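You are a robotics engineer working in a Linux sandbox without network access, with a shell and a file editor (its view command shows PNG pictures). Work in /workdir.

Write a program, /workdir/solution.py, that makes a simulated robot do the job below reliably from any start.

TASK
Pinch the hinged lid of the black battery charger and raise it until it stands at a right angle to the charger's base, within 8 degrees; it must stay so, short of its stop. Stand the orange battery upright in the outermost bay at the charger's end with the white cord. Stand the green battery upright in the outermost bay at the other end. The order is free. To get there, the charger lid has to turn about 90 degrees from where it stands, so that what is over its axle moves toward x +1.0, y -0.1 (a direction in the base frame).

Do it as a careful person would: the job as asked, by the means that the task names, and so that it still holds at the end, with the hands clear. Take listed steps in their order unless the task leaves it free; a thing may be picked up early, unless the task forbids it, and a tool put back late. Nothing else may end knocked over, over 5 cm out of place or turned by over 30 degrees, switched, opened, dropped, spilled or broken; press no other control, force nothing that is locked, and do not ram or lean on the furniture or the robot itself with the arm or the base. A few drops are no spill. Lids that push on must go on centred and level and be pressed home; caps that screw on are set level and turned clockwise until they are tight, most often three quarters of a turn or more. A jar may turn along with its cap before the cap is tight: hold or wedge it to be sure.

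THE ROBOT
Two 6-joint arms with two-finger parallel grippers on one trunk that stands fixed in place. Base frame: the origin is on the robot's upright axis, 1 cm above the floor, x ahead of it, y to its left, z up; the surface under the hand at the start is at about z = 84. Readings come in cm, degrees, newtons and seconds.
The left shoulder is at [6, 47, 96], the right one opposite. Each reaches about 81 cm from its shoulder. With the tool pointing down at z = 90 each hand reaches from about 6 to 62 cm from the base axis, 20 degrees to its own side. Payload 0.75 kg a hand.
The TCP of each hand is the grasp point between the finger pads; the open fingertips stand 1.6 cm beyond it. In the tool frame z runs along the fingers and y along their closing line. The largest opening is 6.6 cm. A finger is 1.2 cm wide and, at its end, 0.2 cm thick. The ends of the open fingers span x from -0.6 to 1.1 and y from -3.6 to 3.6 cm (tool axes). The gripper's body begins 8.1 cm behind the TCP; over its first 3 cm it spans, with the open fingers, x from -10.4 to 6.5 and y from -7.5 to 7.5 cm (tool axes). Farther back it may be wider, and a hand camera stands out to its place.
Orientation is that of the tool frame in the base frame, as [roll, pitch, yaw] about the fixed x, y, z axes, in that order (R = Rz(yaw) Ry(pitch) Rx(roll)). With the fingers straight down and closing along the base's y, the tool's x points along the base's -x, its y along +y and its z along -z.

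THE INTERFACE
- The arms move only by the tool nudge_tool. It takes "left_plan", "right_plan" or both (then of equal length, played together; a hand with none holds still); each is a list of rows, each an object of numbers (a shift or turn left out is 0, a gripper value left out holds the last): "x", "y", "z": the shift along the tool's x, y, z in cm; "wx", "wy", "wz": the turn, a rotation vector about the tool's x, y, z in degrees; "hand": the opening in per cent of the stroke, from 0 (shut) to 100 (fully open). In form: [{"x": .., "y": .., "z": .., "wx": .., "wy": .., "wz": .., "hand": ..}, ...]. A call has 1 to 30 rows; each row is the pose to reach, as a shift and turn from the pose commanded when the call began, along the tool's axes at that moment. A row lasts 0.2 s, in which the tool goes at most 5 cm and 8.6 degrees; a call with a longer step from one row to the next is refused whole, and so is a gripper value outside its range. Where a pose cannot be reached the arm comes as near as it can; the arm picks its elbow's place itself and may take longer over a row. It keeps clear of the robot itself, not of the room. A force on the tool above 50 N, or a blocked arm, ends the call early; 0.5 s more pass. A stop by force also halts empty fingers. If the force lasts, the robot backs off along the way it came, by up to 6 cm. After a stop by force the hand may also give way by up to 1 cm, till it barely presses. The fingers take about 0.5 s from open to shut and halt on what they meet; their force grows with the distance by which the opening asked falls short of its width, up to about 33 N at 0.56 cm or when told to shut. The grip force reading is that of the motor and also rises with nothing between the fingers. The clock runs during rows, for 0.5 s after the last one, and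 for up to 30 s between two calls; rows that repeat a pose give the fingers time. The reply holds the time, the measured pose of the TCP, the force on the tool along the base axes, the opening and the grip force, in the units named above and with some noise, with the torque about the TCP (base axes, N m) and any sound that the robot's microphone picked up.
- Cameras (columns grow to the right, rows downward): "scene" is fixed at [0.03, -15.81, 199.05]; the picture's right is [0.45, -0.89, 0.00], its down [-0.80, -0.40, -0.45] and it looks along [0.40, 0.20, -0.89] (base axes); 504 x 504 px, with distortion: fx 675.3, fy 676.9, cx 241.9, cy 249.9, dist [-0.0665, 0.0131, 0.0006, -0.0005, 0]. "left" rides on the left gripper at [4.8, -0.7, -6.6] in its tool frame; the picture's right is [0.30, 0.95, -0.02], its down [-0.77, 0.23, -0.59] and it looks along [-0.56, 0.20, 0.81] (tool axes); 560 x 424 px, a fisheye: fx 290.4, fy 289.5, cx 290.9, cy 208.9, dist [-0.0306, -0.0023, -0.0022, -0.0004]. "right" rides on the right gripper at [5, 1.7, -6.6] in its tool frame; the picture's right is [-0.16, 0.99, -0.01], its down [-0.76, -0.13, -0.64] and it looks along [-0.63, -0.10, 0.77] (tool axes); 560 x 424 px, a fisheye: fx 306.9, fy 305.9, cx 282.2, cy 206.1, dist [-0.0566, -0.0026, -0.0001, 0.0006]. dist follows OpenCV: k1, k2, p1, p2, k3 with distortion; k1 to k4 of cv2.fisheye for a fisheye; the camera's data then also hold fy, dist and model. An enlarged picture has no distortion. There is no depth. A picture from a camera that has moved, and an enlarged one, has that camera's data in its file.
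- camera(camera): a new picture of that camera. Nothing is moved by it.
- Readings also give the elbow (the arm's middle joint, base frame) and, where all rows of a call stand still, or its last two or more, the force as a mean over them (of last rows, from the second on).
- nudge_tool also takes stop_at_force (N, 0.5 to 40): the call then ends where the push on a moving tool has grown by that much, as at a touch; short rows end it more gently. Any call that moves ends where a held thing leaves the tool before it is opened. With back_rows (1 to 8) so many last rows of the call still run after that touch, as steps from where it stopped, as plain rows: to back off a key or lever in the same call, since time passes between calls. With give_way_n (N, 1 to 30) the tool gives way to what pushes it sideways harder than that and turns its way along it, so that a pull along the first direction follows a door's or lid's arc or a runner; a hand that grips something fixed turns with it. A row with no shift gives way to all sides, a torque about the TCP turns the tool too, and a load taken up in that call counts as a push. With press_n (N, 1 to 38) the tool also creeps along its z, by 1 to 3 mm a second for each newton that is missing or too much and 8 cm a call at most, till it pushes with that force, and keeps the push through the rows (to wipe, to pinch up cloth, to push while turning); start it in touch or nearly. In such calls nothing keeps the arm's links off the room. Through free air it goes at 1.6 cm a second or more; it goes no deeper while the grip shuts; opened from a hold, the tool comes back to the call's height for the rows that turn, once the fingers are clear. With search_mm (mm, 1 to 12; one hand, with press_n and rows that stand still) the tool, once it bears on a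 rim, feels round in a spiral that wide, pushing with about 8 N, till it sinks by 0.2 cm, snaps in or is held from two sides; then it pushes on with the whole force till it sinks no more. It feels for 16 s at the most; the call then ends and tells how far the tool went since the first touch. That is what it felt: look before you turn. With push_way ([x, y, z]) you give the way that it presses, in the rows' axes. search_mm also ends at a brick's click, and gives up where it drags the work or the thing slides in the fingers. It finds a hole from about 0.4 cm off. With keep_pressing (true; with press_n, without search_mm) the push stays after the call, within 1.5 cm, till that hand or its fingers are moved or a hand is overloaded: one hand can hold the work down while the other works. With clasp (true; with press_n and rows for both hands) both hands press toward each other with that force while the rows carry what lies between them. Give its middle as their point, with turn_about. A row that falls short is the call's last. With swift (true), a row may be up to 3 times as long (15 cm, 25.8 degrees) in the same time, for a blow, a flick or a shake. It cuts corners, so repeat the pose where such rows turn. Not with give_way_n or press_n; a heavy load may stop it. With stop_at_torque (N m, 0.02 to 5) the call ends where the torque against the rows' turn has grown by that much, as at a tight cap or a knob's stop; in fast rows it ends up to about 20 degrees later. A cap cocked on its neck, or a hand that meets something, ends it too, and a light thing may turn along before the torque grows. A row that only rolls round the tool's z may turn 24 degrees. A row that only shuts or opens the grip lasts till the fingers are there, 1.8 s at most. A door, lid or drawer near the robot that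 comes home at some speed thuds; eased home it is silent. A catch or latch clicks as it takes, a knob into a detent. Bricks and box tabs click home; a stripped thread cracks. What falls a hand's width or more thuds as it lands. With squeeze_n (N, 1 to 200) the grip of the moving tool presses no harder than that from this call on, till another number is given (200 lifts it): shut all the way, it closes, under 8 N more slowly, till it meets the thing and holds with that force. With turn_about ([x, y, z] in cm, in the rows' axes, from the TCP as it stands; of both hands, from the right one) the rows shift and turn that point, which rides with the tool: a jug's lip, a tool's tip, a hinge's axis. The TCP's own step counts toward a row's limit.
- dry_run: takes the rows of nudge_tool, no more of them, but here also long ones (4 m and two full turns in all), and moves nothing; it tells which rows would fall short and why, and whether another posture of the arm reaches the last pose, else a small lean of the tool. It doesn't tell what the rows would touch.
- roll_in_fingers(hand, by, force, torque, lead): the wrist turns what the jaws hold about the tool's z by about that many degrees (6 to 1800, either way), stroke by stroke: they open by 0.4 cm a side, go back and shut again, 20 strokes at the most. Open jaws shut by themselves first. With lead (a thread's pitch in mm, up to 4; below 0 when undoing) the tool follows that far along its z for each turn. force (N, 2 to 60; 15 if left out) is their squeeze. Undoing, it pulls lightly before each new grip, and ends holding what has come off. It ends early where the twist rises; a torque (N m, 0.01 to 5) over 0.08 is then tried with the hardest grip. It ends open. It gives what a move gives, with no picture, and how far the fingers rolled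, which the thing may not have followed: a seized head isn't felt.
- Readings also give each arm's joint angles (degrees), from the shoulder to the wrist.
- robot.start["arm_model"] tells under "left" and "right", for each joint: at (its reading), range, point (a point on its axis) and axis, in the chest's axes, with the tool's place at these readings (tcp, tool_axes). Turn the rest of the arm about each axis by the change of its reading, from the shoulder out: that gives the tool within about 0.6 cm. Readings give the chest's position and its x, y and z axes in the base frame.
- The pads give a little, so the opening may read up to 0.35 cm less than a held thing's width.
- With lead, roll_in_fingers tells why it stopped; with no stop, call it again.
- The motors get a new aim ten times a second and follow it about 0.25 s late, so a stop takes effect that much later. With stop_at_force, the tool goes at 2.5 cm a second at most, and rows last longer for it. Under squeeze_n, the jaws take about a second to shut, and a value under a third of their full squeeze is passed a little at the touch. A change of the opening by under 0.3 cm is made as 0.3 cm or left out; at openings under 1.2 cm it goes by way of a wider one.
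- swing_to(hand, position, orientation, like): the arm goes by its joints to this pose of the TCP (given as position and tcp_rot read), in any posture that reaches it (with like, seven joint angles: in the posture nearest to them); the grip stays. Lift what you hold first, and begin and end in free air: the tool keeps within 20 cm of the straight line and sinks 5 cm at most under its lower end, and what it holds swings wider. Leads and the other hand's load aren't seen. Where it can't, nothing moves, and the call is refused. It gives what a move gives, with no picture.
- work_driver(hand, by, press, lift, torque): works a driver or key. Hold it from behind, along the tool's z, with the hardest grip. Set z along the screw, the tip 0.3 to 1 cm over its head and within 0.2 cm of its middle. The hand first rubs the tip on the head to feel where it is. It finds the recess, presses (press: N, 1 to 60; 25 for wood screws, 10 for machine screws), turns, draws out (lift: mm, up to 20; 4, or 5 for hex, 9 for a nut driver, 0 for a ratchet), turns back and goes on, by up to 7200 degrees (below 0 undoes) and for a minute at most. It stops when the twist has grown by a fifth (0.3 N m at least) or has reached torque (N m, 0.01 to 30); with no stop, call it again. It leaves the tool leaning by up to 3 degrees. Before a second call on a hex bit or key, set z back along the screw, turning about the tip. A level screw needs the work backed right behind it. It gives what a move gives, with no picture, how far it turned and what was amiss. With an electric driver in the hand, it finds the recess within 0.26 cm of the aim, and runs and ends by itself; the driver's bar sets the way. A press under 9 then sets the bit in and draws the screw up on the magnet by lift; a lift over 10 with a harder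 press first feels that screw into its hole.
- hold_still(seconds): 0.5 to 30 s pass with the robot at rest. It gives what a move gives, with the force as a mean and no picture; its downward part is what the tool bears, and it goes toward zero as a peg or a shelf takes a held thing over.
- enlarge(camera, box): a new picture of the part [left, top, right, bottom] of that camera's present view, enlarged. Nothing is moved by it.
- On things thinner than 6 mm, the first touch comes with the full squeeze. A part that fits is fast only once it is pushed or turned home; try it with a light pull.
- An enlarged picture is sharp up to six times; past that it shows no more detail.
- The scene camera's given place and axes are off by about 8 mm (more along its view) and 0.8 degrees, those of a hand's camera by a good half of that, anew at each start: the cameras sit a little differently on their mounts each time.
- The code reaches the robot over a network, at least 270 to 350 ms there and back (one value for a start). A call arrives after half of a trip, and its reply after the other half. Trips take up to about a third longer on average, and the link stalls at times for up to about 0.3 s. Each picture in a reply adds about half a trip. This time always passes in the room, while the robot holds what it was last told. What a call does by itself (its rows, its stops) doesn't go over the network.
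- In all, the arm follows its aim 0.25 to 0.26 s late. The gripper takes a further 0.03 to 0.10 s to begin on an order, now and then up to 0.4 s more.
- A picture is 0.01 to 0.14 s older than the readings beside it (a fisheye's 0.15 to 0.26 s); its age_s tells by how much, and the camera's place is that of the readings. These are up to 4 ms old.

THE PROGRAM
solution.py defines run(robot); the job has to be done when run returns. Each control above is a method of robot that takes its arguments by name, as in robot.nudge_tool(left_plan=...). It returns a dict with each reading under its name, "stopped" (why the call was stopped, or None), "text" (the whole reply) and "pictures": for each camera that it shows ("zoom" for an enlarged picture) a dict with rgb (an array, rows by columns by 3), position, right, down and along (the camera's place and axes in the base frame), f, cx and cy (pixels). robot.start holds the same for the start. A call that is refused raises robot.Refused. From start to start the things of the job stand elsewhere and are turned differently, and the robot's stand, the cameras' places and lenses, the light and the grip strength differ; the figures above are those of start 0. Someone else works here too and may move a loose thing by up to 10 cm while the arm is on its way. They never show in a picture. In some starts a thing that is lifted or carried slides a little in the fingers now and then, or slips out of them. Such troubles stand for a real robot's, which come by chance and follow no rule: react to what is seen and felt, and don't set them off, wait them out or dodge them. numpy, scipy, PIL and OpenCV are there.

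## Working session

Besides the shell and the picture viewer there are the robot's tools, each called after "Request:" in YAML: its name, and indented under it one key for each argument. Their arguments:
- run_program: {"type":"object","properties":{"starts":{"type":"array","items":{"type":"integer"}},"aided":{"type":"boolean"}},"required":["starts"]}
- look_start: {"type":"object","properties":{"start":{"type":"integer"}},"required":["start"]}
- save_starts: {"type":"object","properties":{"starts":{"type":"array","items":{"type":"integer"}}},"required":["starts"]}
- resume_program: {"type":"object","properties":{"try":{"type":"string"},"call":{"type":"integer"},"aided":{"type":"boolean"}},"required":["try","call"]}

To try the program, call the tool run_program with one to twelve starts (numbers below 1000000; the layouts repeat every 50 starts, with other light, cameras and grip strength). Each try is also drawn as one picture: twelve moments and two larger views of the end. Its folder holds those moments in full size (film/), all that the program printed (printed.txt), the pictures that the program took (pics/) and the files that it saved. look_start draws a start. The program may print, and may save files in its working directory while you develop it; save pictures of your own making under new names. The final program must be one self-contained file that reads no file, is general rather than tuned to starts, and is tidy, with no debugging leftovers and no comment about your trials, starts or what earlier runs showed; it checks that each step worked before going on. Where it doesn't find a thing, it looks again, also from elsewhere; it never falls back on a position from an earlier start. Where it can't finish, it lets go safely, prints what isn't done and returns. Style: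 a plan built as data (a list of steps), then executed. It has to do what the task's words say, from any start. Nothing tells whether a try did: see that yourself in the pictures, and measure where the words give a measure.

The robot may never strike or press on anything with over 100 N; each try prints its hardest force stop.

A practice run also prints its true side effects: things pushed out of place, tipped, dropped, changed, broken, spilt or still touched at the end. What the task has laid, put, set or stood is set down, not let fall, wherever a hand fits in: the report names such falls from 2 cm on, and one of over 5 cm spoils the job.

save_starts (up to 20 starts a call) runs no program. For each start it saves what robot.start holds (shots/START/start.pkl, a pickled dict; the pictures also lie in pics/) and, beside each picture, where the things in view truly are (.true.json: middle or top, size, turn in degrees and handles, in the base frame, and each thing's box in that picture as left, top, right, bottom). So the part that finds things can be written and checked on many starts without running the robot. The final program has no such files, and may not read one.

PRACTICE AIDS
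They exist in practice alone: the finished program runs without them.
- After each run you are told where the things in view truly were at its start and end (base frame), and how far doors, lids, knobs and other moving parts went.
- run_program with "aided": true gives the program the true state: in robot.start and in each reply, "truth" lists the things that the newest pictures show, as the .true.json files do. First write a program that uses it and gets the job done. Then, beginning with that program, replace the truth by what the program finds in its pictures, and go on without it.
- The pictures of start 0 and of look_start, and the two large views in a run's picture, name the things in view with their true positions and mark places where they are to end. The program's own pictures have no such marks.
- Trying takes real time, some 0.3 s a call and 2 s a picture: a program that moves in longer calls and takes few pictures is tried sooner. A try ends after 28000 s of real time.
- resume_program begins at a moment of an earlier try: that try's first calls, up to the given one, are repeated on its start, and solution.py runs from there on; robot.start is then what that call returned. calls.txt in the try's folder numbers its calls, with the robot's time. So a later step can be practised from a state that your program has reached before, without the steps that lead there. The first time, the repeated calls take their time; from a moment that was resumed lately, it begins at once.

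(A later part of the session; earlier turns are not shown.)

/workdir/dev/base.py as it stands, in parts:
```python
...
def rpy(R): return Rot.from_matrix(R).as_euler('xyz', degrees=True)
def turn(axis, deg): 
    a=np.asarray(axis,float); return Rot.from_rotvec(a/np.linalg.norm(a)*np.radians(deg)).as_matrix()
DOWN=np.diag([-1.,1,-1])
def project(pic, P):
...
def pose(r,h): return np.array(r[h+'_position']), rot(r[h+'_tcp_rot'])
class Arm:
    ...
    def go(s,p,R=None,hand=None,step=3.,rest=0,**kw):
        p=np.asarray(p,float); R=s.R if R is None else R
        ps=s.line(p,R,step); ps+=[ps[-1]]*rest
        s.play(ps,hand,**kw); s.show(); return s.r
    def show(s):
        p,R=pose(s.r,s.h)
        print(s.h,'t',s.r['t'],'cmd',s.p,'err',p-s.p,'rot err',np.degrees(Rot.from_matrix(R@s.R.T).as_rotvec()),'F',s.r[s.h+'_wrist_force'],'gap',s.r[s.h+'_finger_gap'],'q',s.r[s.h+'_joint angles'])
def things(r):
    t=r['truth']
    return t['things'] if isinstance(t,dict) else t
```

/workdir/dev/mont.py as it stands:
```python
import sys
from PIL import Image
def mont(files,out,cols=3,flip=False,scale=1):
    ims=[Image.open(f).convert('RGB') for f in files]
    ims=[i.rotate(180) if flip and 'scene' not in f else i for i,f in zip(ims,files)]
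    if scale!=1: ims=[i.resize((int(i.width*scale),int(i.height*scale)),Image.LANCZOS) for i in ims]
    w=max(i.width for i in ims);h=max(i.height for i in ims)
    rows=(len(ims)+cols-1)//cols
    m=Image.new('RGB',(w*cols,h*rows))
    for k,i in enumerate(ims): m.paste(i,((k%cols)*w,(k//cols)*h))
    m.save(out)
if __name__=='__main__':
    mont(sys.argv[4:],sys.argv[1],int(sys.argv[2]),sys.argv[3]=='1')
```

View /workdir/pics/a.png

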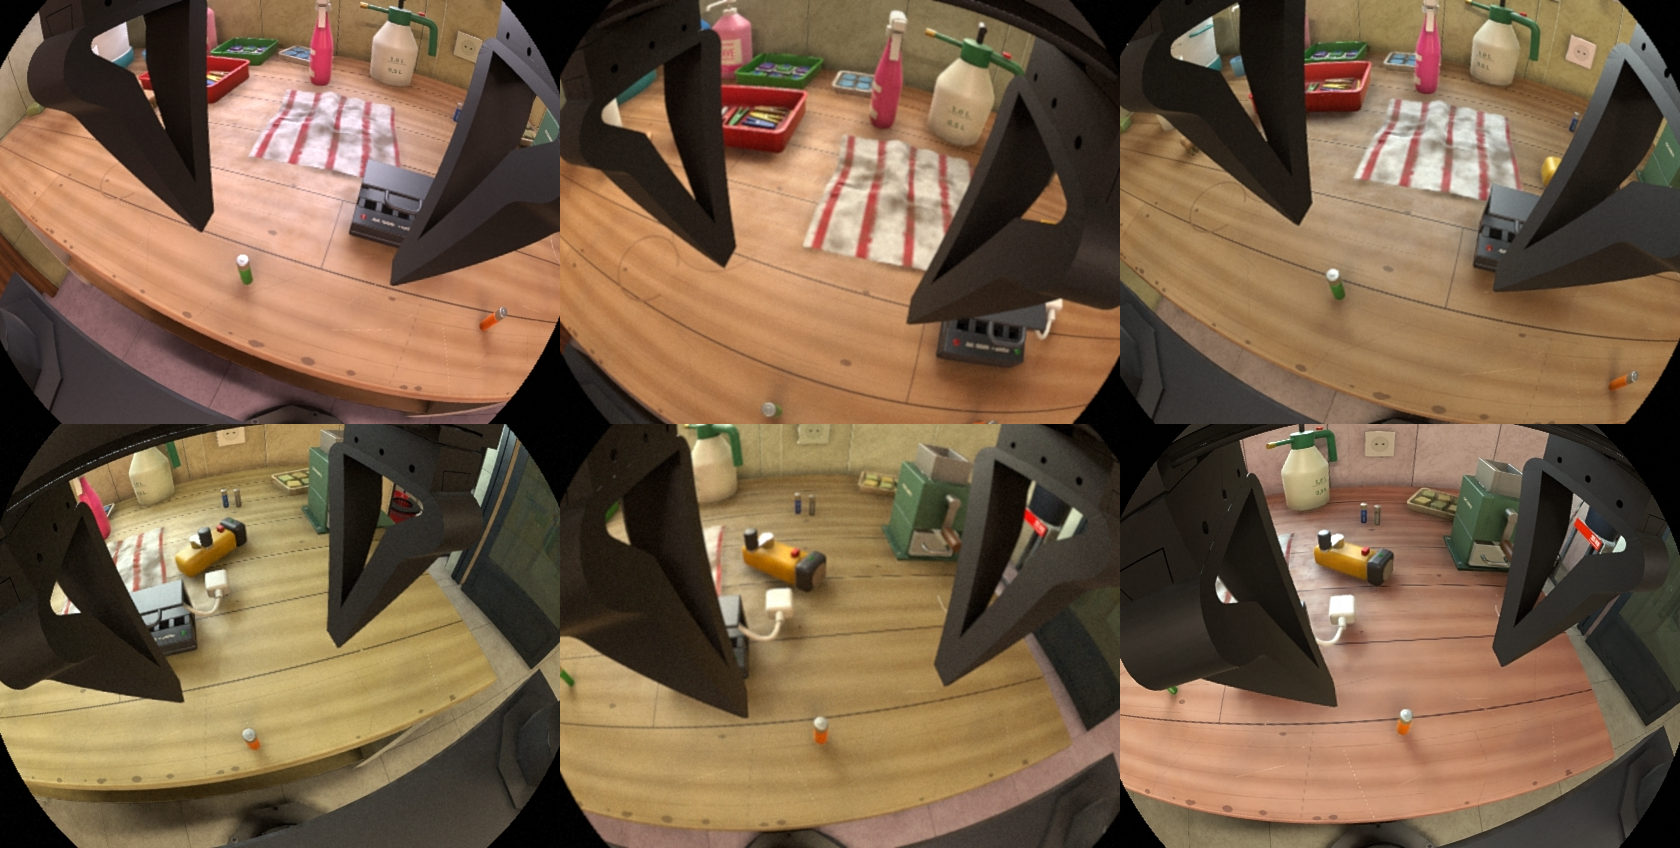

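```bash
cd /workdir && cat >> dev/base.py <<'E'
SH={'left':np.array([6,47,96.]),'right':np.array([6,-47,96.])}
def att(yaw,pitch): return turn([0,0,1],yaw)@turn([0,1,0],-pitch)@DOWN
def reach(h,p,R): return np.linalg.norm(p-19.97*R[:,2]-SH[h])
def zoom_on(robot,cam,pic,P,rad):
    uv=project(pic,P)[0]; H,W=pic['rgb'].shape[:2]
    half=rad/np.linalg.norm(np.asarray(P)-pic['position'])*pic['f']
    half=min(half,H/2-1)
    u=np.clip(uv[0],half,W-half); v=np.clip(uv[1],half,H-half)
    return robot.enlarge(camera=cam,box=[int(u-half),int(v-half),int(u+half),int(v+half)])
def campic(start,r,h):
    p0,R0=pose(start,h); p,R=pose(r,h); c=dict(start['pictures'][h]); D=R@R0.T
    c['position']=p+D@(c['position']-p0)
    for k in ['right','down','along']: c[k]=D@c[k]
    return c
E
cat > dev/e2.py <<'E'
def run(robot):
    T=things(robot.start)
    ch=[t for t in T if t['name']=='battery charger'][0]
    c=np.array(ch['centre'])
    log=[('start',robot.start)]
    A={h:Arm(robot,h) for h in SH}
    for h,s in [('left',1),('right',-1)]:
        a=A[h]; a.p=np.array([22,32*s,110.]); a.R=DOWN
        a.r=robot.swing_to(hand=h,position=list(a.p),orientation=list(rpy(a.R))); a.show()
    print(a.r['text'])
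    print(robot.dry_run(right_plan=[{'x':-10},{'x':-60}])['text'])
    pic=robot.start['pictures']['scene']
    log.append(('scene',zoom_on(robot,'scene',pic,c,8)))
    for h,s in [('left',1),('right',-1)]:
        a=A[h]
        for yaw,pitch,D,off in [(0,5,17,25),(-30,5,18,25),(-60,5,18,25),(-90,10,18,25),(-120,15,18,25),(-90,45,16,25),(-60,30,16,25),(-30,30,16,25),(0,25,16,25),(0,50,16,25),(20,30,18,25)]:
            R=att(yaw*s,pitch)
            tgt=np.array([5,0,-6.8])+D*np.array([-np.sin(np.radians(off)),0,np.cos(np.radians(off))])
            p=c-R@tgt
            if reach(h,p,R)>59.5 or (s<0 and yaw<-60): print('skip',h,yaw,pitch,reach(h,p,R)); continue
            p[2]=max(p[2],c[2]+8 if pitch>40 and yaw==0 else 0)
            a.go(p,R,rest=2)
            r=zoom_on(robot,h,campic(robot.start,a.r,h),c,8)
            log.append((h,r))
        a.go([35,30*s,104.],att(-30*s,0))
        for g in [100,60,22,0]:
            a.go(a.p,hand=g,rest=4)
            log.append((h+'_fing',robot.camera(camera=h)))
        p,R=pose(a.r,h)
        log.append((h+'_fingz',zoom_on(robot,h,campic(robot.start,a.r,h),p,2.5)))
        if h=='left':
            a.go([35,10,104.],att(-60,60),hand=40)
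            b=A['right']; b.go([30,0,106.],att(45,50),rest=2)
            p,R=pose(a.r,h)
            log.append(('other',robot.camera(camera='right')))
            log.append(('other',zoom_on(robot,'right',campic(robot.start,b.r,'right'),p,4)))
            log.append(('other',zoom_on(robot,'scene',pic,p-6*R[:,2],12)))
            b.go([24,-12,108.],att(45,50),rest=2)
            log.append(('other',robot.camera(camera='right')))
            b.go([22,-32,110.],DOWN)
        a.go([22,32*s,110.],DOWN,hand=100)
    pickle.dump(log,open('log.pkl','wb'))
E
cat dev/base.py dev/e2.py > solution.py
```

```text
(no output)
```

Request:
run_program:
  starts: [4]
  aided: true

```text
start 4: the program ran to its end; ended at 91 s after 60 calls; force stops 0; side effects: none; picture: runs/004_start4/film.png
truly, at the start (base frame, cm): charger lid middle [46.1, 2.4, 91.3], turned to -0.0 degrees (shut 0.0, open 100.0); rechargeable battery middle [32.8, 21.2, 86.6], turned 94.0 degrees; first charger bay top [45.0, 6.0, 85.3], turned -88.0 degrees; rechargeable battery middle [29.3, -14.8, 86.6], turned -60.0 degrees; fourth charger bay top [45.3, -1.2, 85.3], turned -88.0 degrees; battery charger cord middle [48.4, -2.2, 87.4]; battery charger middle [45.1, 2.4, 87.5], turned -88.0 degrees; battery charger plug middle [51.4, -7.4, 86.2], turned -88.0 degrees; torch crank middle [59.7, -5.9, 90.6], turned to 0.0 degrees (shut 0.0, open 360.0); torch switch middle [62.2, -11.3, 88.9], slid to 0.0 (shut 0.0, open 0.8); dynamo torch middle [62.0, -8.4, 86.6], turned -84.0 degrees
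truly, at the end (base frame, cm): charger lid middle [44.7, 2.8, 91.3], turned to -0.0 degrees (shut 0.0, open 100.0); rechargeable battery middle [32.8, 21.2, 86.6], turned 94.0 degrees; rechargeable battery middle [29.3, -14.8, 86.6], turned -60.0 degrees; soap flaker crank middle [61.9, -35.0, 93.9], turned to 0.0 degrees (shut 0.0, open 360.0); battery charger middle [43.8, 2.5, 87.5], turned -71.0 degrees; battery charger plug middle [50.9, -7.0, 86.2], turned -95.0 degrees
truly, parts that move: charger lid turns from 0 (shut) to 100 (open) degrees: -0 at the start, -0 to -0 on the way, -0 at the end; torch crank turns from 0 (shut) to 360 (open) degrees: 0 at the start, 0 to 0 on the way, 0 at the end; torch switch slides from 0 (shut) to 8 (open) mm: 0 at the start, 0 to 0 on the way, 0 at the end; soap flaker crank turns from 0 (shut) to 360 (open) degrees: 0 at the start, 0 to 0 on the way, 0 at the end; stain spray trigger turns from 0 (shut) to 18 (open) degrees: -0 at the start, -0 to -0 on the way, -0 at the end; first charger contact slides from 0 (shut) to 4 (open) mm: -0 at the start, -0 to -0 on the way, -0 at the end; third charger contact slides from 0 (shut) to 4 (open) mm: -0 at the start, -0 to -0 on the way, -0 at the end; fourth charger contact slides from 0 (shut) to 4 (open) mm: -0 at the start, -0 to -0 on the way, -0 at the end
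3.1, -67.9]
right t 51.4 cmd [ 30.   0. 106.] err [-0.05 -0.47 -0.92] rot err [-1.08  0.62 -0.18] F [-4.3, -14.8, -3.5] gap 6.6 q [69.8, 6.2, 0.0, 97.1, -33.6, 35.6, 45.2]
right t 55.2 cmd [ 24. -12. 108.] err [ 0.23  0.21 -0.98] rot err [-1.26  0.43 -0.08] F [5.2, 12.6, 2.4] gap 6.6 q [73.1, -17.9, 0.0, 119.8, -35.4, 38.5, 48.1]
right t 58.6 cmd [ 22. -32. 110.] err [ 0.09  0.06 -0.79] rot err [-1.1   0.6   0.31] F [-1.1, 0.8, -9.5] gap 6.6 q [43.4, -25.1, 0.0, 108.5, -0.4, 97.9, 43.1]
left t 61.9 cmd [ 22.  32. 110.] err [-0.11 -0.25 -0.88] rot err [ 1.21  0.99 -0.61] F [0.1, -2.2, -9.2] gap 6.6 q [44.0, -24.9, 0.0, 108.4, -0.2, 98.1, 43.4]
skip right 0 5 63.38117730077955
skip right -30 5 61.780953500551135
skip right -60 5 61.46484683339386
skip right -90 10 60.59771789262611
skip right -120 15 63.03380626471962
skip right -90 45 49.4218249256328
right t 66.0 cmd [42.41 -2.26 93.29] err [-0.41 -0.3  -1.06] rot err [-1.17  0.98  0.25] F [-13.0, -13.5, -0.6] gap 6.6 q [49.0, 28.3, 0.0, 80.7, 8.1, 43.3, -15.7]
right t 68.8 cmd [40.44 -0.29 93.29] err [-0.08 -0.33 -0.87] rot err [-0.83  0.56 -0.25] F [-10.2, -18.8, -1.8] gap 6.6 q [58.2, 30.6, 0.0, 76.7, -18.5, 48.4, 37.7]
right t 71.5 cmd [40.25  2.4  93.73] err [-0.06 -0.32 -0.98] rot err [-0.82  0.7  -0.08] F [-13.7, -27.9, -4.4] gap 6.6 q [62.2, 46.3, 0.0, 46.5, -22.3, 77.1, 65.2]
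right t 74.1 cmd [38.07  2.4  95.5 ] err [-0.01 -0.14 -2.78] rot err [-2.71  1.44 -0.41] F [8.9, 25.8, -2.0] gap 6.6 q [71.1, 40.9, 0.0, 66.2, -51.6, 66.8, 89.2]
skip right 20 30 61.89372015950222
right t 78.0 cmd [ 35. -30. 104.] err [-0.1   0.09 -1.5 ] rot err [-1.5   1.79  0.21] F [-1.1, 0.2, -9.7] gap 6.6 q [30.8, -2.6, 0.0, 99.8, -0.3, 85.1, 0.6]
right t 79.9 cmd [ 35. -30. 104.] err [-0.15  0.03 -1.48] rot err [-1.46  1.93  0.21] F [-2.1, -0.5, -9.2] gap 6.6 q [30.7, -2.6, 0.0, 99.8, -0.3, 85.3, 0.4]
right t 82.5 cmd [ 35. -30. 104.] err [-0.15  0.01 -1.41] rot err [-1.41  1.84  0.21] F [3.6, 2.9, -3.7] gap 3.99 q [30.7, -2.7, 0.0, 99.8, -0.3, 85.3, 0.4]
right t 85.1 cmd [ 35. -30. 104.] err [-0.16  0.   -1.4 ] rot err [-1.41  1.84  0.21] F [-1.6, -1.7, -8.4] gap 1.49 q [30.7, -2.7, 0.0, 99.8, -0.3, 85.3, 0.4]
right t 87.7 cmd [ 35. -30. 104.] err [-0.13  0.05 -1.3 ] rot err [-1.36  1.75  0.21] F [-4.0, -1.1, -10.2] gap 0.0 q [30.7, -2.7, 0.0, 99.6, -0.3, 85.4, 0.4]
right t 90.7 cmd [ 22. -32. 110.] err [ 0.2   0.09 -0.36] rot err [-0.6  0.4 -0.1] F [8.1, 7.9, 7.2] gap 6.57 q [43.1, -25.1, 0.0, 107.6, -0.1, 98.3, 43.1]
```

```bash
cd /workdir && cut -c1-220 runs/004_start4/printed.txt | grep -v "^left_\|^right_" | head -32; cd runs/004_start4/pics; ls *.png | tr '\n' ' '; python3 ../../../dev/mont.py /workdir/pics/a.png 4 1 $(ls *zoom.png | head -12)
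```

```text
left t 1.6 cmd [ 22.  32. 110.] err [ 0.23 -0.26 -0.37] rot err [ 0.7   0.9  -0.01] F [6.9, -8.5, 8.8] gap 6.6 q [43.1, -24.6, 0.0, 107.3, 0.2, 98.5, 43.1]
right t 3.6 cmd [ 22. -32. 110.] err [ 0.13  0.3  -0.33] rot err [-0.9   0.9  -0.09] F [6.1, 7.8, 8.9] gap 6.6 q [43.5, -24.6, 0.0, 107.2, 0.0, 98.7, 43.5]
t: 3.6
chest position: [-0.01, -0.02, 96.01]
chest axes: [[1.0, 0.0, 0.0], [0.0, 1.0, 0.0], [0.0, 0.0, 1.0]]
right hand would fall short: row 2 (row 2: the arm is stretched; short by 28.1 cm and 0.0 degrees; no clear posture reaches the last pose from here)
skip left 0 5 59.71577376232224
left t 8.4 cmd [42.13  4.11 96.75] err [-0.17  0.27 -0.72] rot err [0.76 0.72 0.42] F [-18.9, 24.5, -7.7] gap 6.6 q [50.5, 42.1, 0.0, 44.6, -1.7, 89.6, 20.7]
left t 11.1 cmd [43.39  5.37 96.75] err [-0.11 -0.1  -0.77] rot err [0.46 0.61 0.08] F [0.2, -1.2, 3.0] gap 6.6 q [47.8, 42.3, 0.0, 44.5, 1.2, 89.2, -12.2]
left t 13.9 cmd [45.1   6.62 96.42] err [-0.08  0.01 -2.62] rot err [2.1  1.68 0.04] F [23.9, -20.6, 4.2] gap 6.6 q [43.5, 42.5, 0.0, 48.5, 6.9, 84.8, -46.7]
skip left -120 15 60.05363895842953
left t 16.9 cmd [45.1   9.09 91.7 ] err [ 1.19 -0.49  2.72] rot err [-2.55 -4.06  0.03] F [22.2, -13.1, 22.4] gap 6.6 q [31.0, 26.1, 0.0, 88.3, 54.2, 48.4, -92.1]
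left t 19.7 cmd [42.41  7.06 93.29] err [0.8  0.53 0.22] rot err [ 0.07 -1.35 -0.19] F [-1.9, 6.9, 4.7] gap 6.6 q [44.0, 21.2, 0.0, 90.5, 11.3, 39.0, -23.5]
left t 22.5 cmd [40.44  5.09 93.29] err [ 0.26  0.56 -0.38] rot err [0.75 0.26 0.1 ] F [-4.5, 10.5, 4.1] gap 6.6 q [54.5, 22.7, 0.0, 88.9, -18.1, 42.9, 34.9]
left t 25.3 cmd [40.25  2.4  93.73] err [-0.2   0.27 -0.92] rot err [ 0.73  0.7  -0.17] F [-9.9, 19.0, -2.4] gap 6.6 q [59.9, 35.1, 0.0, 66.6, -22.9, 67.8, 66.3]
left t 27.8 cmd [38.07  2.4  95.5 ] err [-0.02  0.16 -2.55] rot err [2.44 1.25 0.41] F [7.5, -21.3, -3.8] gap 6.6 q [69.3, 31.7, 0.0, 82.4, -54.6, 61.1, 94.5]
left t 30.7 cmd [38.51  0.   94.44] err [-0.34  0.09 -0.9 ] rot err [ 1.08  0.59 -0.3 ] F [-13.0, 27.9, -4.7] gap 6.6 q [65.6, 45.6, 0.0, 47.9, -29.8, 85.6, 87.0]
left t 34.2 cmd [ 35.  30. 104.] err [ 0.25 -0.38 -0.96] rot err [ 0.69  0.99 -0.  ] F [13.6, -8.7, 3.0] gap 6.6 q [30.8, -2.5, 0.0, 98.7, -0.1, 85.1, 0.7]
left t 36.1 cmd [ 35.  30. 104.] err [ 0.19 -0.27 -0.94] rot err [ 0.84  1.25 -0.  ] F [11.8, -8.9, 2.6] gap 6.6 q [30.7, -2.6, 0.0, 98.7, -0.1, 85.4, 0.6]
left t 38.7 cmd [ 35.  30. 104.] err [ 0.14 -0.16 -1.  ] rot err [ 0.89  1.34 -0.  ] F [12.1, -8.0, 3.6] gap 3.99 q [30.5, -2.6, 0.0, 98.9, -0.1, 85.4, 0.5]
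left t 41.2 cmd [ 35.  30. 104.] err [ 0.14 -0.16 -1.  ] rot err [0.8  1.39 0.  ] F [12.9, -8.7, 1.2] gap 1.49 q [30.5, -2.6, 0.0, 98.9, 0.0, 85.4, 0.4]
left t 43.8 cmd [ 35.  30. 104.] err [ 0.12 -0.18 -1.  ] rot err [0.71 1.44 0.  ] F [8.6, -5.5, -0.4] gap 0.0 q [30.5, -2.6, 0.0, 98.9, 0.1, 85.4, 0.4]
left t 47.7 cmd [ 35.  10. 104.] err [ 0.05  0.17 -0.19] rot err [ 0.64 -0.33 -0.56] F [2.5, -0.5, 5.8] gap 2.61 q [46.9, -6.1, 0.0, 120.8, 61.0, 13.1, -67.9]
right t 51.4 cmd [ 30.   0. 106.] err [-0.05 -0.47 -0.92] rot err [-1.08  0.62 -0.18] F [-4.3, -14.8, -3.5] gap 6.6 q [69.8, 6.2, 0.0, 97.1, -33.6, 35.6, 45.2]
right t 55.2 cmd [ 24. -12. 108.] err [ 0.23  0.21 -0.98] rot err [-1.26  0.43 -0.08] F [5.2, 12.6, 2.4] gap 6.6 q [73.1, -17.9, 0.0, 119.8, -35.4, 38.5, 48.1]
right t 58.6 cmd [ 22. -32. 110.] err [ 0.09  0.06 -0.79] rot err [-1.1   0.6   0.31] F [-1.1, 0.8, -9.5] gap 6.6 q [43.4, -25.1, 0.0, 108.5, -0.4, 97.9, 43.1]
left t 61.9 cmd [ 22.  32. 110.] err [-0.11 -0.25 -0.88] rot err [ 1.21  0.99 -0.61] F [0.1, -2.2, -9.2] gap 6.6 q [44.0, -24.9, 0.0, 108.4, -0.2, 98.1, 43.4]
skip right 0 5 63.38117730077955
skip right -30 5 61.780953500551135
skip right -60 5 61.46484683339386
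skip right -90 10 60.59771789262611
skip right -120 15 63.03380626471962
000_left.png 000_right.png 000_scene.png 004_zoom.png 007_zoom.png 009_zoom.png 012_zoom.png 014_zoom.png 017_zoom.png 019_zoom.png 022_zoom.png 024_zoom.png 027_zoom.png 031_left.png 033_left.png 036_left.png 038_left.png 039_zoom.png 043_right.png 044_zoom.png 045_zoom.png 048_right.png 054_zoom.png 056_zoom.png 059_zoom.png 061_zoom.png 065_right.png 067_right.png 070_right.png 072_right.png 073_zoom.png 
```

View /workdir/pics/a.png

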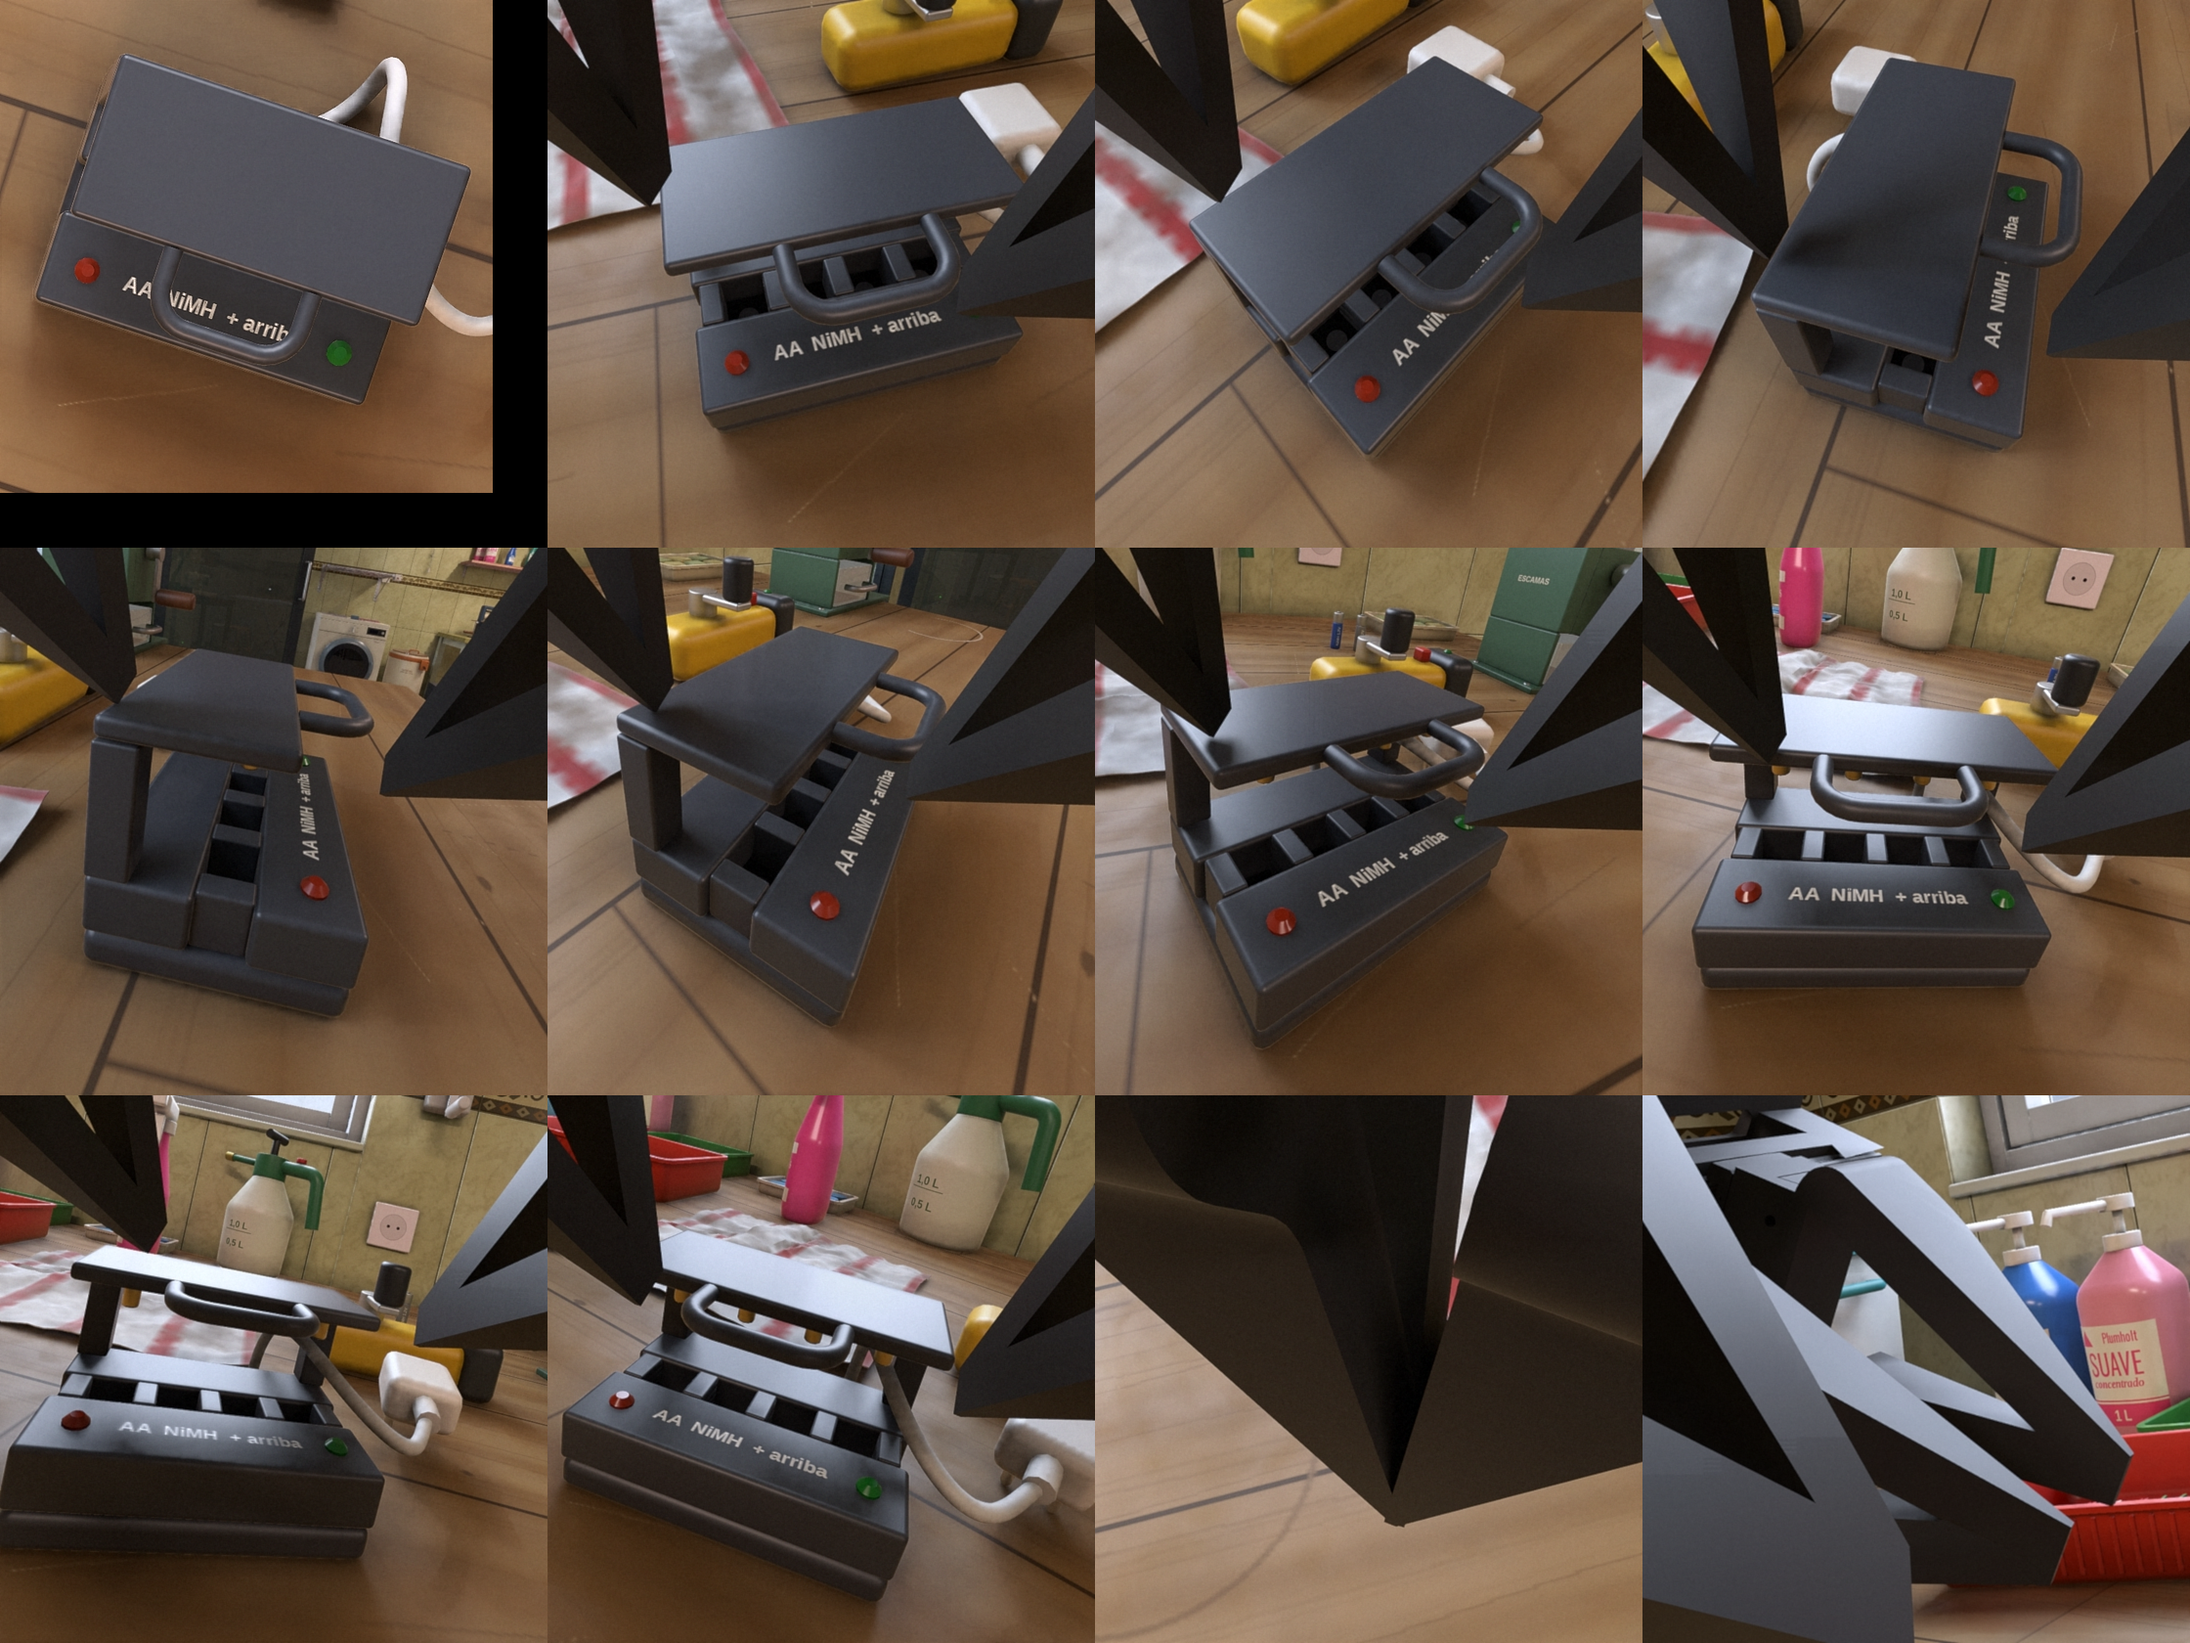

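```bash
cd /workdir/runs/004_start4/pics; python3 ../../../dev/mont.py /workdir/pics/a.png 3 1 031_left.png 036_left.png 043_right.png 045_zoom.png 048_right.png 070_right.png
```

```text
(no output)
```

View /workdir/pics/a.png

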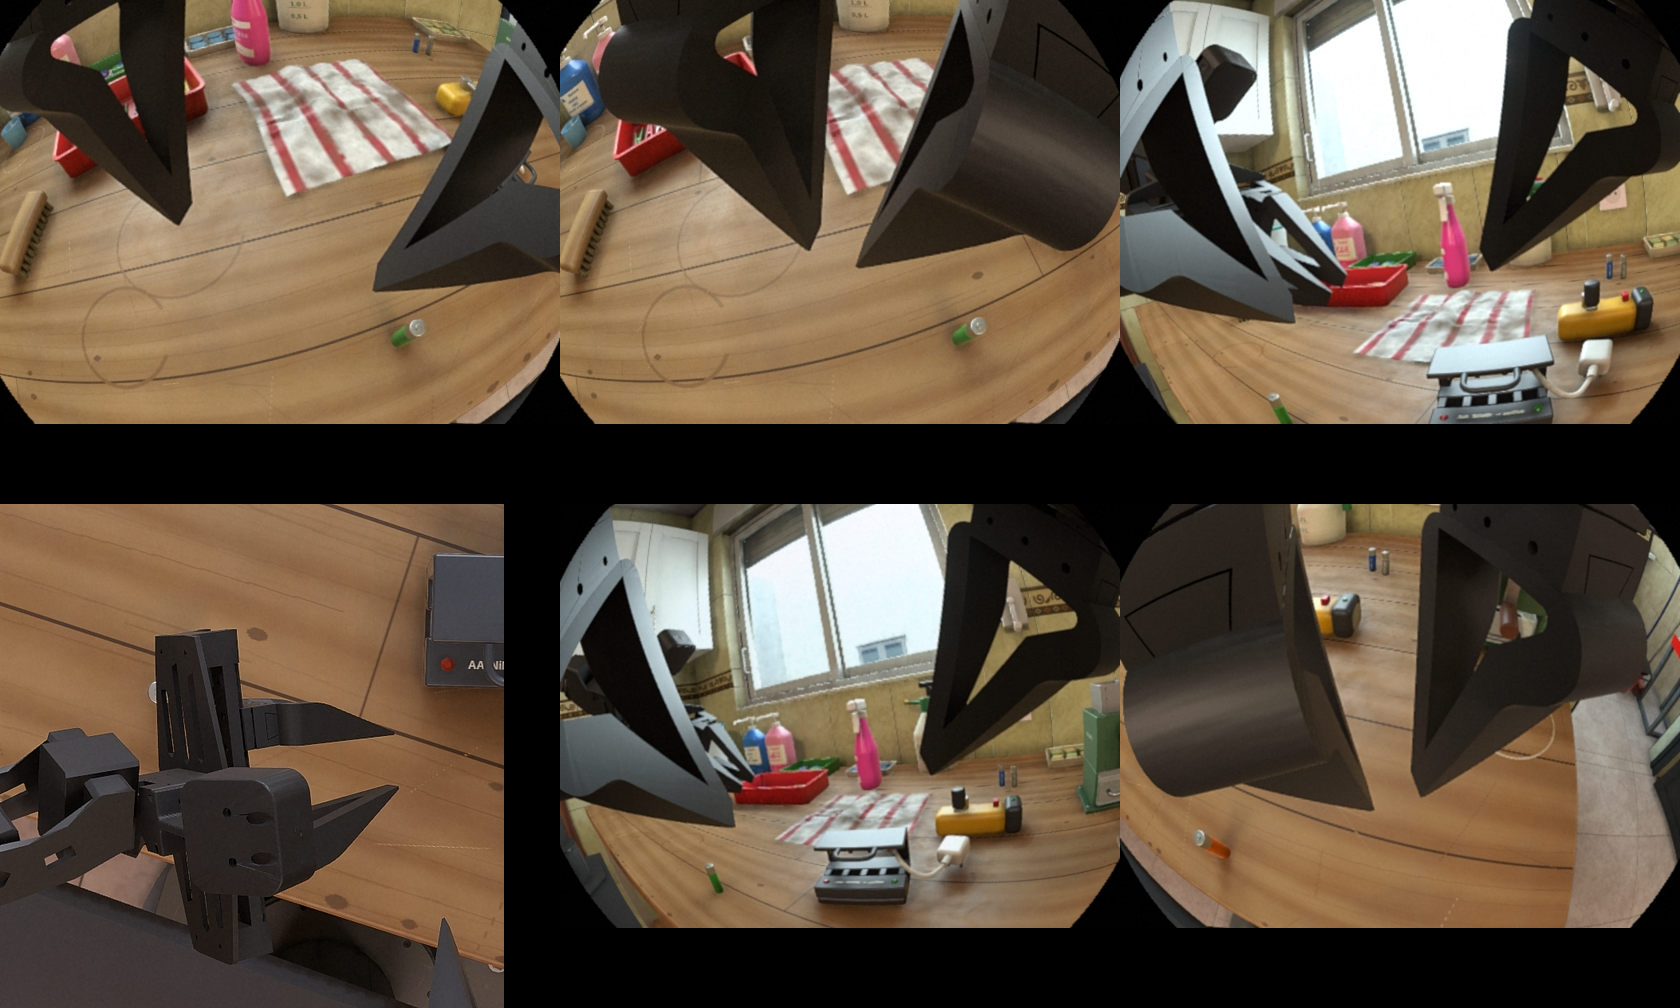

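```bash
cd /workdir && cat > dev/ba.py <<'E'
import sys,json,pickle; sys.path.insert(0,'dev')
from base import *
from scipy.optimize import least_squares
from scipy import ndimage as ndi
from PIL import Image
def load(f):
    d=json.load(open(f[:-4]+'.json')); d={k:(np.array(v) if isinstance(v,list) else v) for k,v in d.items()}
    d['rgb']=np.array(Image.open(f).convert('RGB')); return d
P0=dict(bx=0.85,zt=3.0,zb=0.9,fx=3.6,fy=5.35,fz=0.8,dw=.35,ey=5.3,dz=3.0,px0=2.4,px1=3.6,py0=4.5,py1=5.4,lx0=-1.3,lx1=3.75,ly=5.5,lz0=6.95,lz1=7.45,hx=-3.35,hy=2.25,hr=.3,hz=7.2,ledx=-2.3,ledy=4.3,ledr=.35,rb=.12,rd=.05,rl=.12,rf=.25,X=3.75,dx=.85,z0=0.)
def model(p):
    g=type('o',(),p)
    B=[((-g.X,-5.5,g.zb),(-g.bx,5.5,g.zt),g.rb),((g.bx,-5.5,g.zb),(g.X,5.5,g.zt),g.rb),((-g.fx,-g.fy,g.z0),(g.fx,g.fy,g.fz),g.rf),((g.lx0,-g.ly,g.lz0),(g.lx1,g.ly,g.lz1),g.rl)]
    for y in(-2.4,0,2.4): B.append(((-g.dx,y-g.dw,g.zb),(g.dx,y+g.dw,g.dz),g.rd))
    B+=[((-g.dx,4.8-g.dw,g.zb),(g.dx,g.ey,g.dz),g.rd),((-g.dx,-g.ey,g.zb),(g.dx,-4.8+g.dw,g.dz),g.rd)]
    B+=[((g.px0,g.py0,g.zt-.3),(g.px1,g.py1,6.85),g.rb),((g.px0,-g.py1,g.zt-.3),(g.px1,-g.py0,6.85),g.rb)]
    return B,g
B0,_=model(P0)
def samples(p,eye):
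    B,g=model(p); Ps=[];Ts=[];K=[]
    for (lo,hi,r),(l0,h0,_) in zip(B,B0):
        lo=np.array(lo);hi=np.array(hi)
        for a in range(3):
            b,c=(a+1)%3,(a+2)%3; n=max(1,int((h0[a]-l0[a]-.4)/.25))
            for sb in(-1,1):
                for sc in(-1,1):
                    P=np.zeros((n,3)); P[:,a]=lo[a]+.25+(hi[a]-lo[a]-.5)*(np.arange(n)+.5)/n
                    P[:,b]=hi[b]-r if sb>0 else lo[b]+r; P[:,c]=hi[c]-r if sc>0 else lo[c]+r
                    v=eye-P[0]; vb,vc=v[b]*sb,v[c]*sc
                    if vb>0 and vc>0: nb=nc=.7071;k=0
                    else: nb,nc=abs(vc)/np.hypot(vb,vc),abs(vb)/np.hypot(vb,vc);k=1 if (vb>0 or vc>0) else -1
                    P[:,b]+=r*nb*sb;P[:,c]+=r*nc*sc
                    Ps.append(P);Ts.append(np.tile(np.eye(3)[a],(n,1)));K+=[k]*n
    for A,Bb in[((g.hx,-1.2,g.hz),(g.hx,1.2,g.hz)),((-2.3,g.hy,g.hz),(-1.5,g.hy,g.hz)),((-2.3,-g.hy,g.hz),(-1.5,-g.hy,g.hz))]:
        P=np.linspace(A,Bb,8);T=np.subtract(Bb,A);T/=np.linalg.norm(T);n=np.cross(T,eye-P[0]);n/=np.linalg.norm(n)
        for s in(-1,1): Ps.append(P+s*g.hr*n);Ts.append(np.tile(T,(8,1)));K+=[1]*8
    t=np.linspace(0,2*np.pi,17)[:-1]
    for s in(-1,1):
        c=np.array([g.ledx,s*g.ledy,g.zt+.01]);n=np.stack([np.cos(t),np.sin(t),0*t],1);v=(eye-c)/np.linalg.norm(eye-c)
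        Ps.append(c+g.ledr*n);Ts.append(np.stack([-np.sin(t),np.cos(t),0*t],1));K+=list(np.where(n@v+v[2]>0.1,2,-1))
    return np.concatenate(Ps),np.concatenate(Ts),np.array(K)
def visible(p,P,eye):
    ok=np.ones(len(P),bool);d=eye-P;d/=np.linalg.norm(d,axis=1)[:,None]
    for lo,hi,r in model(p)[0]:
        t0=(np.array(lo)-P)/d;t1=(np.array(hi)-P)/d
        a=np.minimum(t0,t1).max(1);b=np.maximum(t0,t1).min(1)
        ok&=~((b>a)&(b>.45))
    return ok
def setpose(pic,x):
    c=dict(pic);R=Rot.from_rotvec(x[:3]).as_matrix();c['right'],c['down'],c['along']=R;c['position']=x[3:];return c
if __name__=='__main__':
    pts=dict(LFL=(-1.3,5.5,7.45),LFR=(-1.3,-5.5,7.45),LBL=(3.75,5.5,7.45),LBR=(3.75,-5.5,7.45),R=(-2.3,4.3,3.1),G=(-2.3,-4.3,3.1),FL=(-3.75,5.5,3),FR=(-3.75,-5.5,3),ML=(-.85,5.5,3),OL=(-3.6,5.35,0),OR=(-3.6,-5.35,0))
    man={'004':(0,0,dict(LFL=(73,216),LFR=(421,328),LBL=(123,55),LBR=(476,169),R=(88,273),G=(342,356),FL=(36,300),FR=(366,408))),
    '007':(1,0,dict(LFL=(672,265),LBR=(970,95),R=(743,366),FL=(712,403),FR=(1033,335),ML=(704,338),OL=(726,435))),
    '009':(2,0,dict(LFL=(1300,342),LFR=(1558,117),LBR=(1450,57),LBL=(1203,222),R=(1381,392),FL=(1381,458),ML=(1323,385))),
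    '012':(3,0,dict(LFL=(1976,358),LFR=(2035,80),LBR=(1907,58),LBL=(1770,298),R=(2005,387),G=(2036,194),FL=(2042,440),FR=(2068,179))),
    '014':(0,1,dict(LFL=(303,762),LBL=(95,724),LBR=(186,656),LFR=(297,671),R=(318,895),FL=(372,948),ML=(262,930),OL=(346,1026))),
    '017':(1,1,dict(LFL=(785,795),LBL=(623,720),LBR=(828,632),LFR=(907,654),R=(833,913),FL=(858,978),ML=(760,925),OL=(845,1036))),
    '019':(2,1,dict(LFL=(1230,775),LFR=(1498,712),LBR=(1405,678),R=(1294,930),G=(1477,830),FL=(1275,995),FR=(1522,840),OL=(1272,1058))),
    '022':(3,1,dict(LFL=(1728,753),LBR=(2030,722),R=(1766,901),G=(2023,907),FL=(1710,936),FR=(2071,943),OL=(1721,996),OR=(2048,997))),
    '024':(0,2,dict(LFL=(73,1275),LFR=(382,1330),R=(76,1433),G=(339,1458),FL=(5,1461),FR=(387,1492),OR=(368,1572))),
    '027':(1,2,dict(LFR=(964,1372),LBR=(955,1316),R=(627,1413),G=(877,1502),FL=(569,1425),FR=(917,1550),OL=(573,1490),OR=(889,1616)))}
    pics=[];X=[]
    for k,(cx,cy,m) in man.items():
        pic=load(f'runs/004_start4/pics/{k}_zoom.png');W=pic['rgb'].shape[0]
        uv=W-1-(np.array(list(m.values()))*2240/2212-[cx*560,cy*560]);P=np.array([pts[n] for n in m],float)
        Km=np.array([[pic['f'],0,pic['cx']],[0,pic['f'],pic['cy']],[0,0,1]])
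        _,r,t=cv2.solvePnP(P,uv,Km,None,flags=cv2.SOLVEPNP_SQPNP);R=cv2.Rodrigues(r)[0]
        x=np.r_[r.ravel(),(-R.T@t).ravel()];pic['uv']=uv;pic['names']=list(m);pics.append(pic);X.append(x)
        pic['L']=cv2.GaussianBlur(np.log(pic['rgb'].astype(np.float32)+12),(0,0),.9)
    X=np.array(X);keys=list(P0);p=dict(P0)
    def cpts(p):
        g=type('o',(),p);e=.04
        return dict(LFL=(g.lx0+e,g.ly-e,g.lz1-e),LFR=(g.lx0+e,-g.ly+e,g.lz1-e),LBL=(g.lx1-e,g.ly-e,g.lz1-e),LBR=(g.lx1-e,-g.ly+e,g.lz1-e),R=(g.ledx,g.ledy,g.zt+.05),G=(g.ledx,-g.ledy,g.zt+.05),FL=(-g.X+e,5.5-e,g.zt-e),FR=(-g.X+e,-5.5+e,g.zt-e),ML=(-g.bx-e,5.5-e,g.zt-e),OL=(-g.fx+.1,g.fy-.1,0.1),OR=(-g.fx+.1,-g.fy+.1,0.1))
    v0=np.array([P0[k] for k in keys]);wp=np.array([100 if k in('X',) else 30 if k=='hz' else 20 if k[0]=='r' else 2 for k in keys])
    def f(z):
        p=dict(zip(keys,z));c=cpts(p);X=z[len(keys):].reshape(-1,6)
        return np.concatenate([(project(setpose(pc,x),[c[n] for n in pc['names']])-pc['uv']).ravel() for pc,x in zip(pics,X)]+[(z[:len(keys)]-v0)*wp])
    z=least_squares(f,np.r_[v0,X.ravel()],loss='soft_l1').x;print(np.abs(f(z)).mean());p=dict(zip(keys,z));X=z[len(keys):].reshape(-1,6)
    print({k:round(float(v),2) for k,v in p.items()})
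    p['dz']=p['zt'];p['lz0']=p['lz1']-.55;p['hz']=p['lz1']-.27
    for it,rng in enumerate([7,6,5,4,3,3,2.5,2.5]):
        obs=[]
        for pc,x in zip(pics,X):
            c=setpose(pc,x);P,T,K=samples(p,x[3:]);uv=project(c,P);t=project(c,P+.01*T)-uv;t/=np.linalg.norm(t,axis=1)[:,None];n=t[:,::-1]*[1,-1]
            s=np.arange(-rng-.5,rng+.6,.25);q=uv[:,None]+s[None,:,None]*n[:,None]
            I=np.mean([cv2.remap(pc['L'],(q+k*t[:,None]).astype(np.float32),None,cv2.INTER_CUBIC) for k in(-2,-1,0,1,2)],0)
            G=np.linalg.norm(I[:,4:]-I[:,:-4],axis=2);s=s[2:-2];j=(G*np.exp(-.5*(s/rng)**2)).argmax(1)
            ok=visible(p,P,x[3:])&(K>=0)&(j>0)&(j<len(s)-1)&(G.max(1)>.07)&(uv>8).all(1)&(uv<len(pc['L'])-8).all(1)
            obs.append((ok,uv+s[j][:,None]*n,n,np.array([.4,1,1.5,0])[K]))
        def f(z):
            p=dict(zip(keys,z));X=z[len(keys):].reshape(-1,6)
            return [(((project(setpose(pc,x),samples(p,x[3:])[0])-q)*n).sum(1)*w)[ok] for pc,x,(ok,q,n,w) in zip(pics,X,obs)]+[(z[:len(keys)]-v0)*wp]
        z=np.r_[[p[k] for k in keys],X.ravel()];r0=f(z);r=np.concatenate(r0);J=np.zeros((len(r),len(z)));off=np.cumsum([0]+[len(a) for a in r0])
        for i in range(len(keys)):
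            d=z.copy();d[i]+=1e-5;J[:,i]=(np.concatenate(f(d))-r)/1e-5
        for i in range(6):
            d=z.copy();d[len(keys)+i::6]+=1e-6;col=(np.concatenate(f(d))-r)/1e-6
            for k in range(len(pics)):J[off[k]:off[k+1],len(keys)+6*k+i]=col[off[k]:off[k+1]]
        dz=np.zeros(len(z))
        for _ in range(15):
            w=1/(1+((r+J@dz)/(rng/4))**2);w[-len(keys):]=1;dz=-np.linalg.solve(J.T@(J*w[:,None]),J.T@(w*r))
        z+=dz;p=dict(zip(keys,z));X=z[len(keys):].reshape(-1,6);print(it,np.median(abs(r+J@dz)))
    print({k:round(float(v),3) for k,v in p.items()})
    pickle.dump((p,X),open('dev/ba.pkl','wb'))
    ims=[]
    for i in [0,1,4,5,7,9]:
        pc,x=pics[i],X[i]
        im=np.zeros((560,560,3),np.uint8);im[:len(pc['rgb']),:len(pc['rgb'])]=(255*(pc['rgb']/255)**.6).astype(np.uint8)
        P,T,K=samples(p,x[3:]);ok=visible(p,P,x[3:])&(K>=0)
        for u,v in project(setpose(pc,x),P[ok]): cv2.circle(im,(int(round(u)),int(round(v))),0,(0,255,255),-1)
        ims.append(im[::-1,::-1])
    Image.fromarray(np.vstack([np.hstack(ims[:3]),np.hstack(ims[3:])])).save('pics/a.png')
E
time python3 dev/ba.py
```

```text
1.0433634312876743
{'bx': 0.94, 'zt': 2.84, 'zb': 0.9, 'fx': 3.82, 'fy': 5.51, 'fz': 0.8, 'dw': 0.35, 'ey': 5.3, 'dz': 3.0, 'px0': 2.4, 'px1': 3.6, 'py0': 4.5, 'py1': 5.4, 'lx0': -1.21, 'lx1': 3.7, 'ly': 5.48, 'lz0': 6.95, 'lz1': 7.37, 'hx': -3.35, 'hy': 2.25, 'hr': 0.3, 'hz': 7.2, 'ledx': -2.45, 'ledy': 4.23, 'ledr': 0.35, 'rb': 0.12, 'rd': 0.05, 'rl': 0.12, 'rf': 0.25, 'X': 3.75, 'dx': 0.85, 'z0': 0.0}
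0 0.6317630421350623
1 0.5898145897926038
2 0.5004358809883378
3 0.4347370393840947
4 0.35819598422725185
5 0.33321087135532373
6 0.2874916665378731
7 0.28457312686499797
{'bx': 0.815, 'zt': 2.952, 'zb': 1.12, 'fx': 3.658, 'fy': 5.378, 'fz': 1.092, 'dw': 0.399, 'ey': 5.217, 'dz': 2.956, 'px0': 2.573, 'px1': 3.775, 'py0': 4.302, 'py1': 5.521, 'lx0': -1.146, 'lx1': 3.703, 'ly': 5.48, 'lz0': 6.908, 'lz1': 7.459, 'hx': -3.43, 'hy': 2.208, 'hr': 0.299, 'hz': 7.185, 'ledx': -2.423, 'ledy': 4.211, 'ledr': 0.391, 'rb': 0.158, 'rd': 0.073, 'rl': 0.048, 'rf': 0.118, 'X': 3.724, 'dx': 0.788, 'z0': 0.033}
real	0m10.920s
user	0m12.246s
sys	0m0.231s
```

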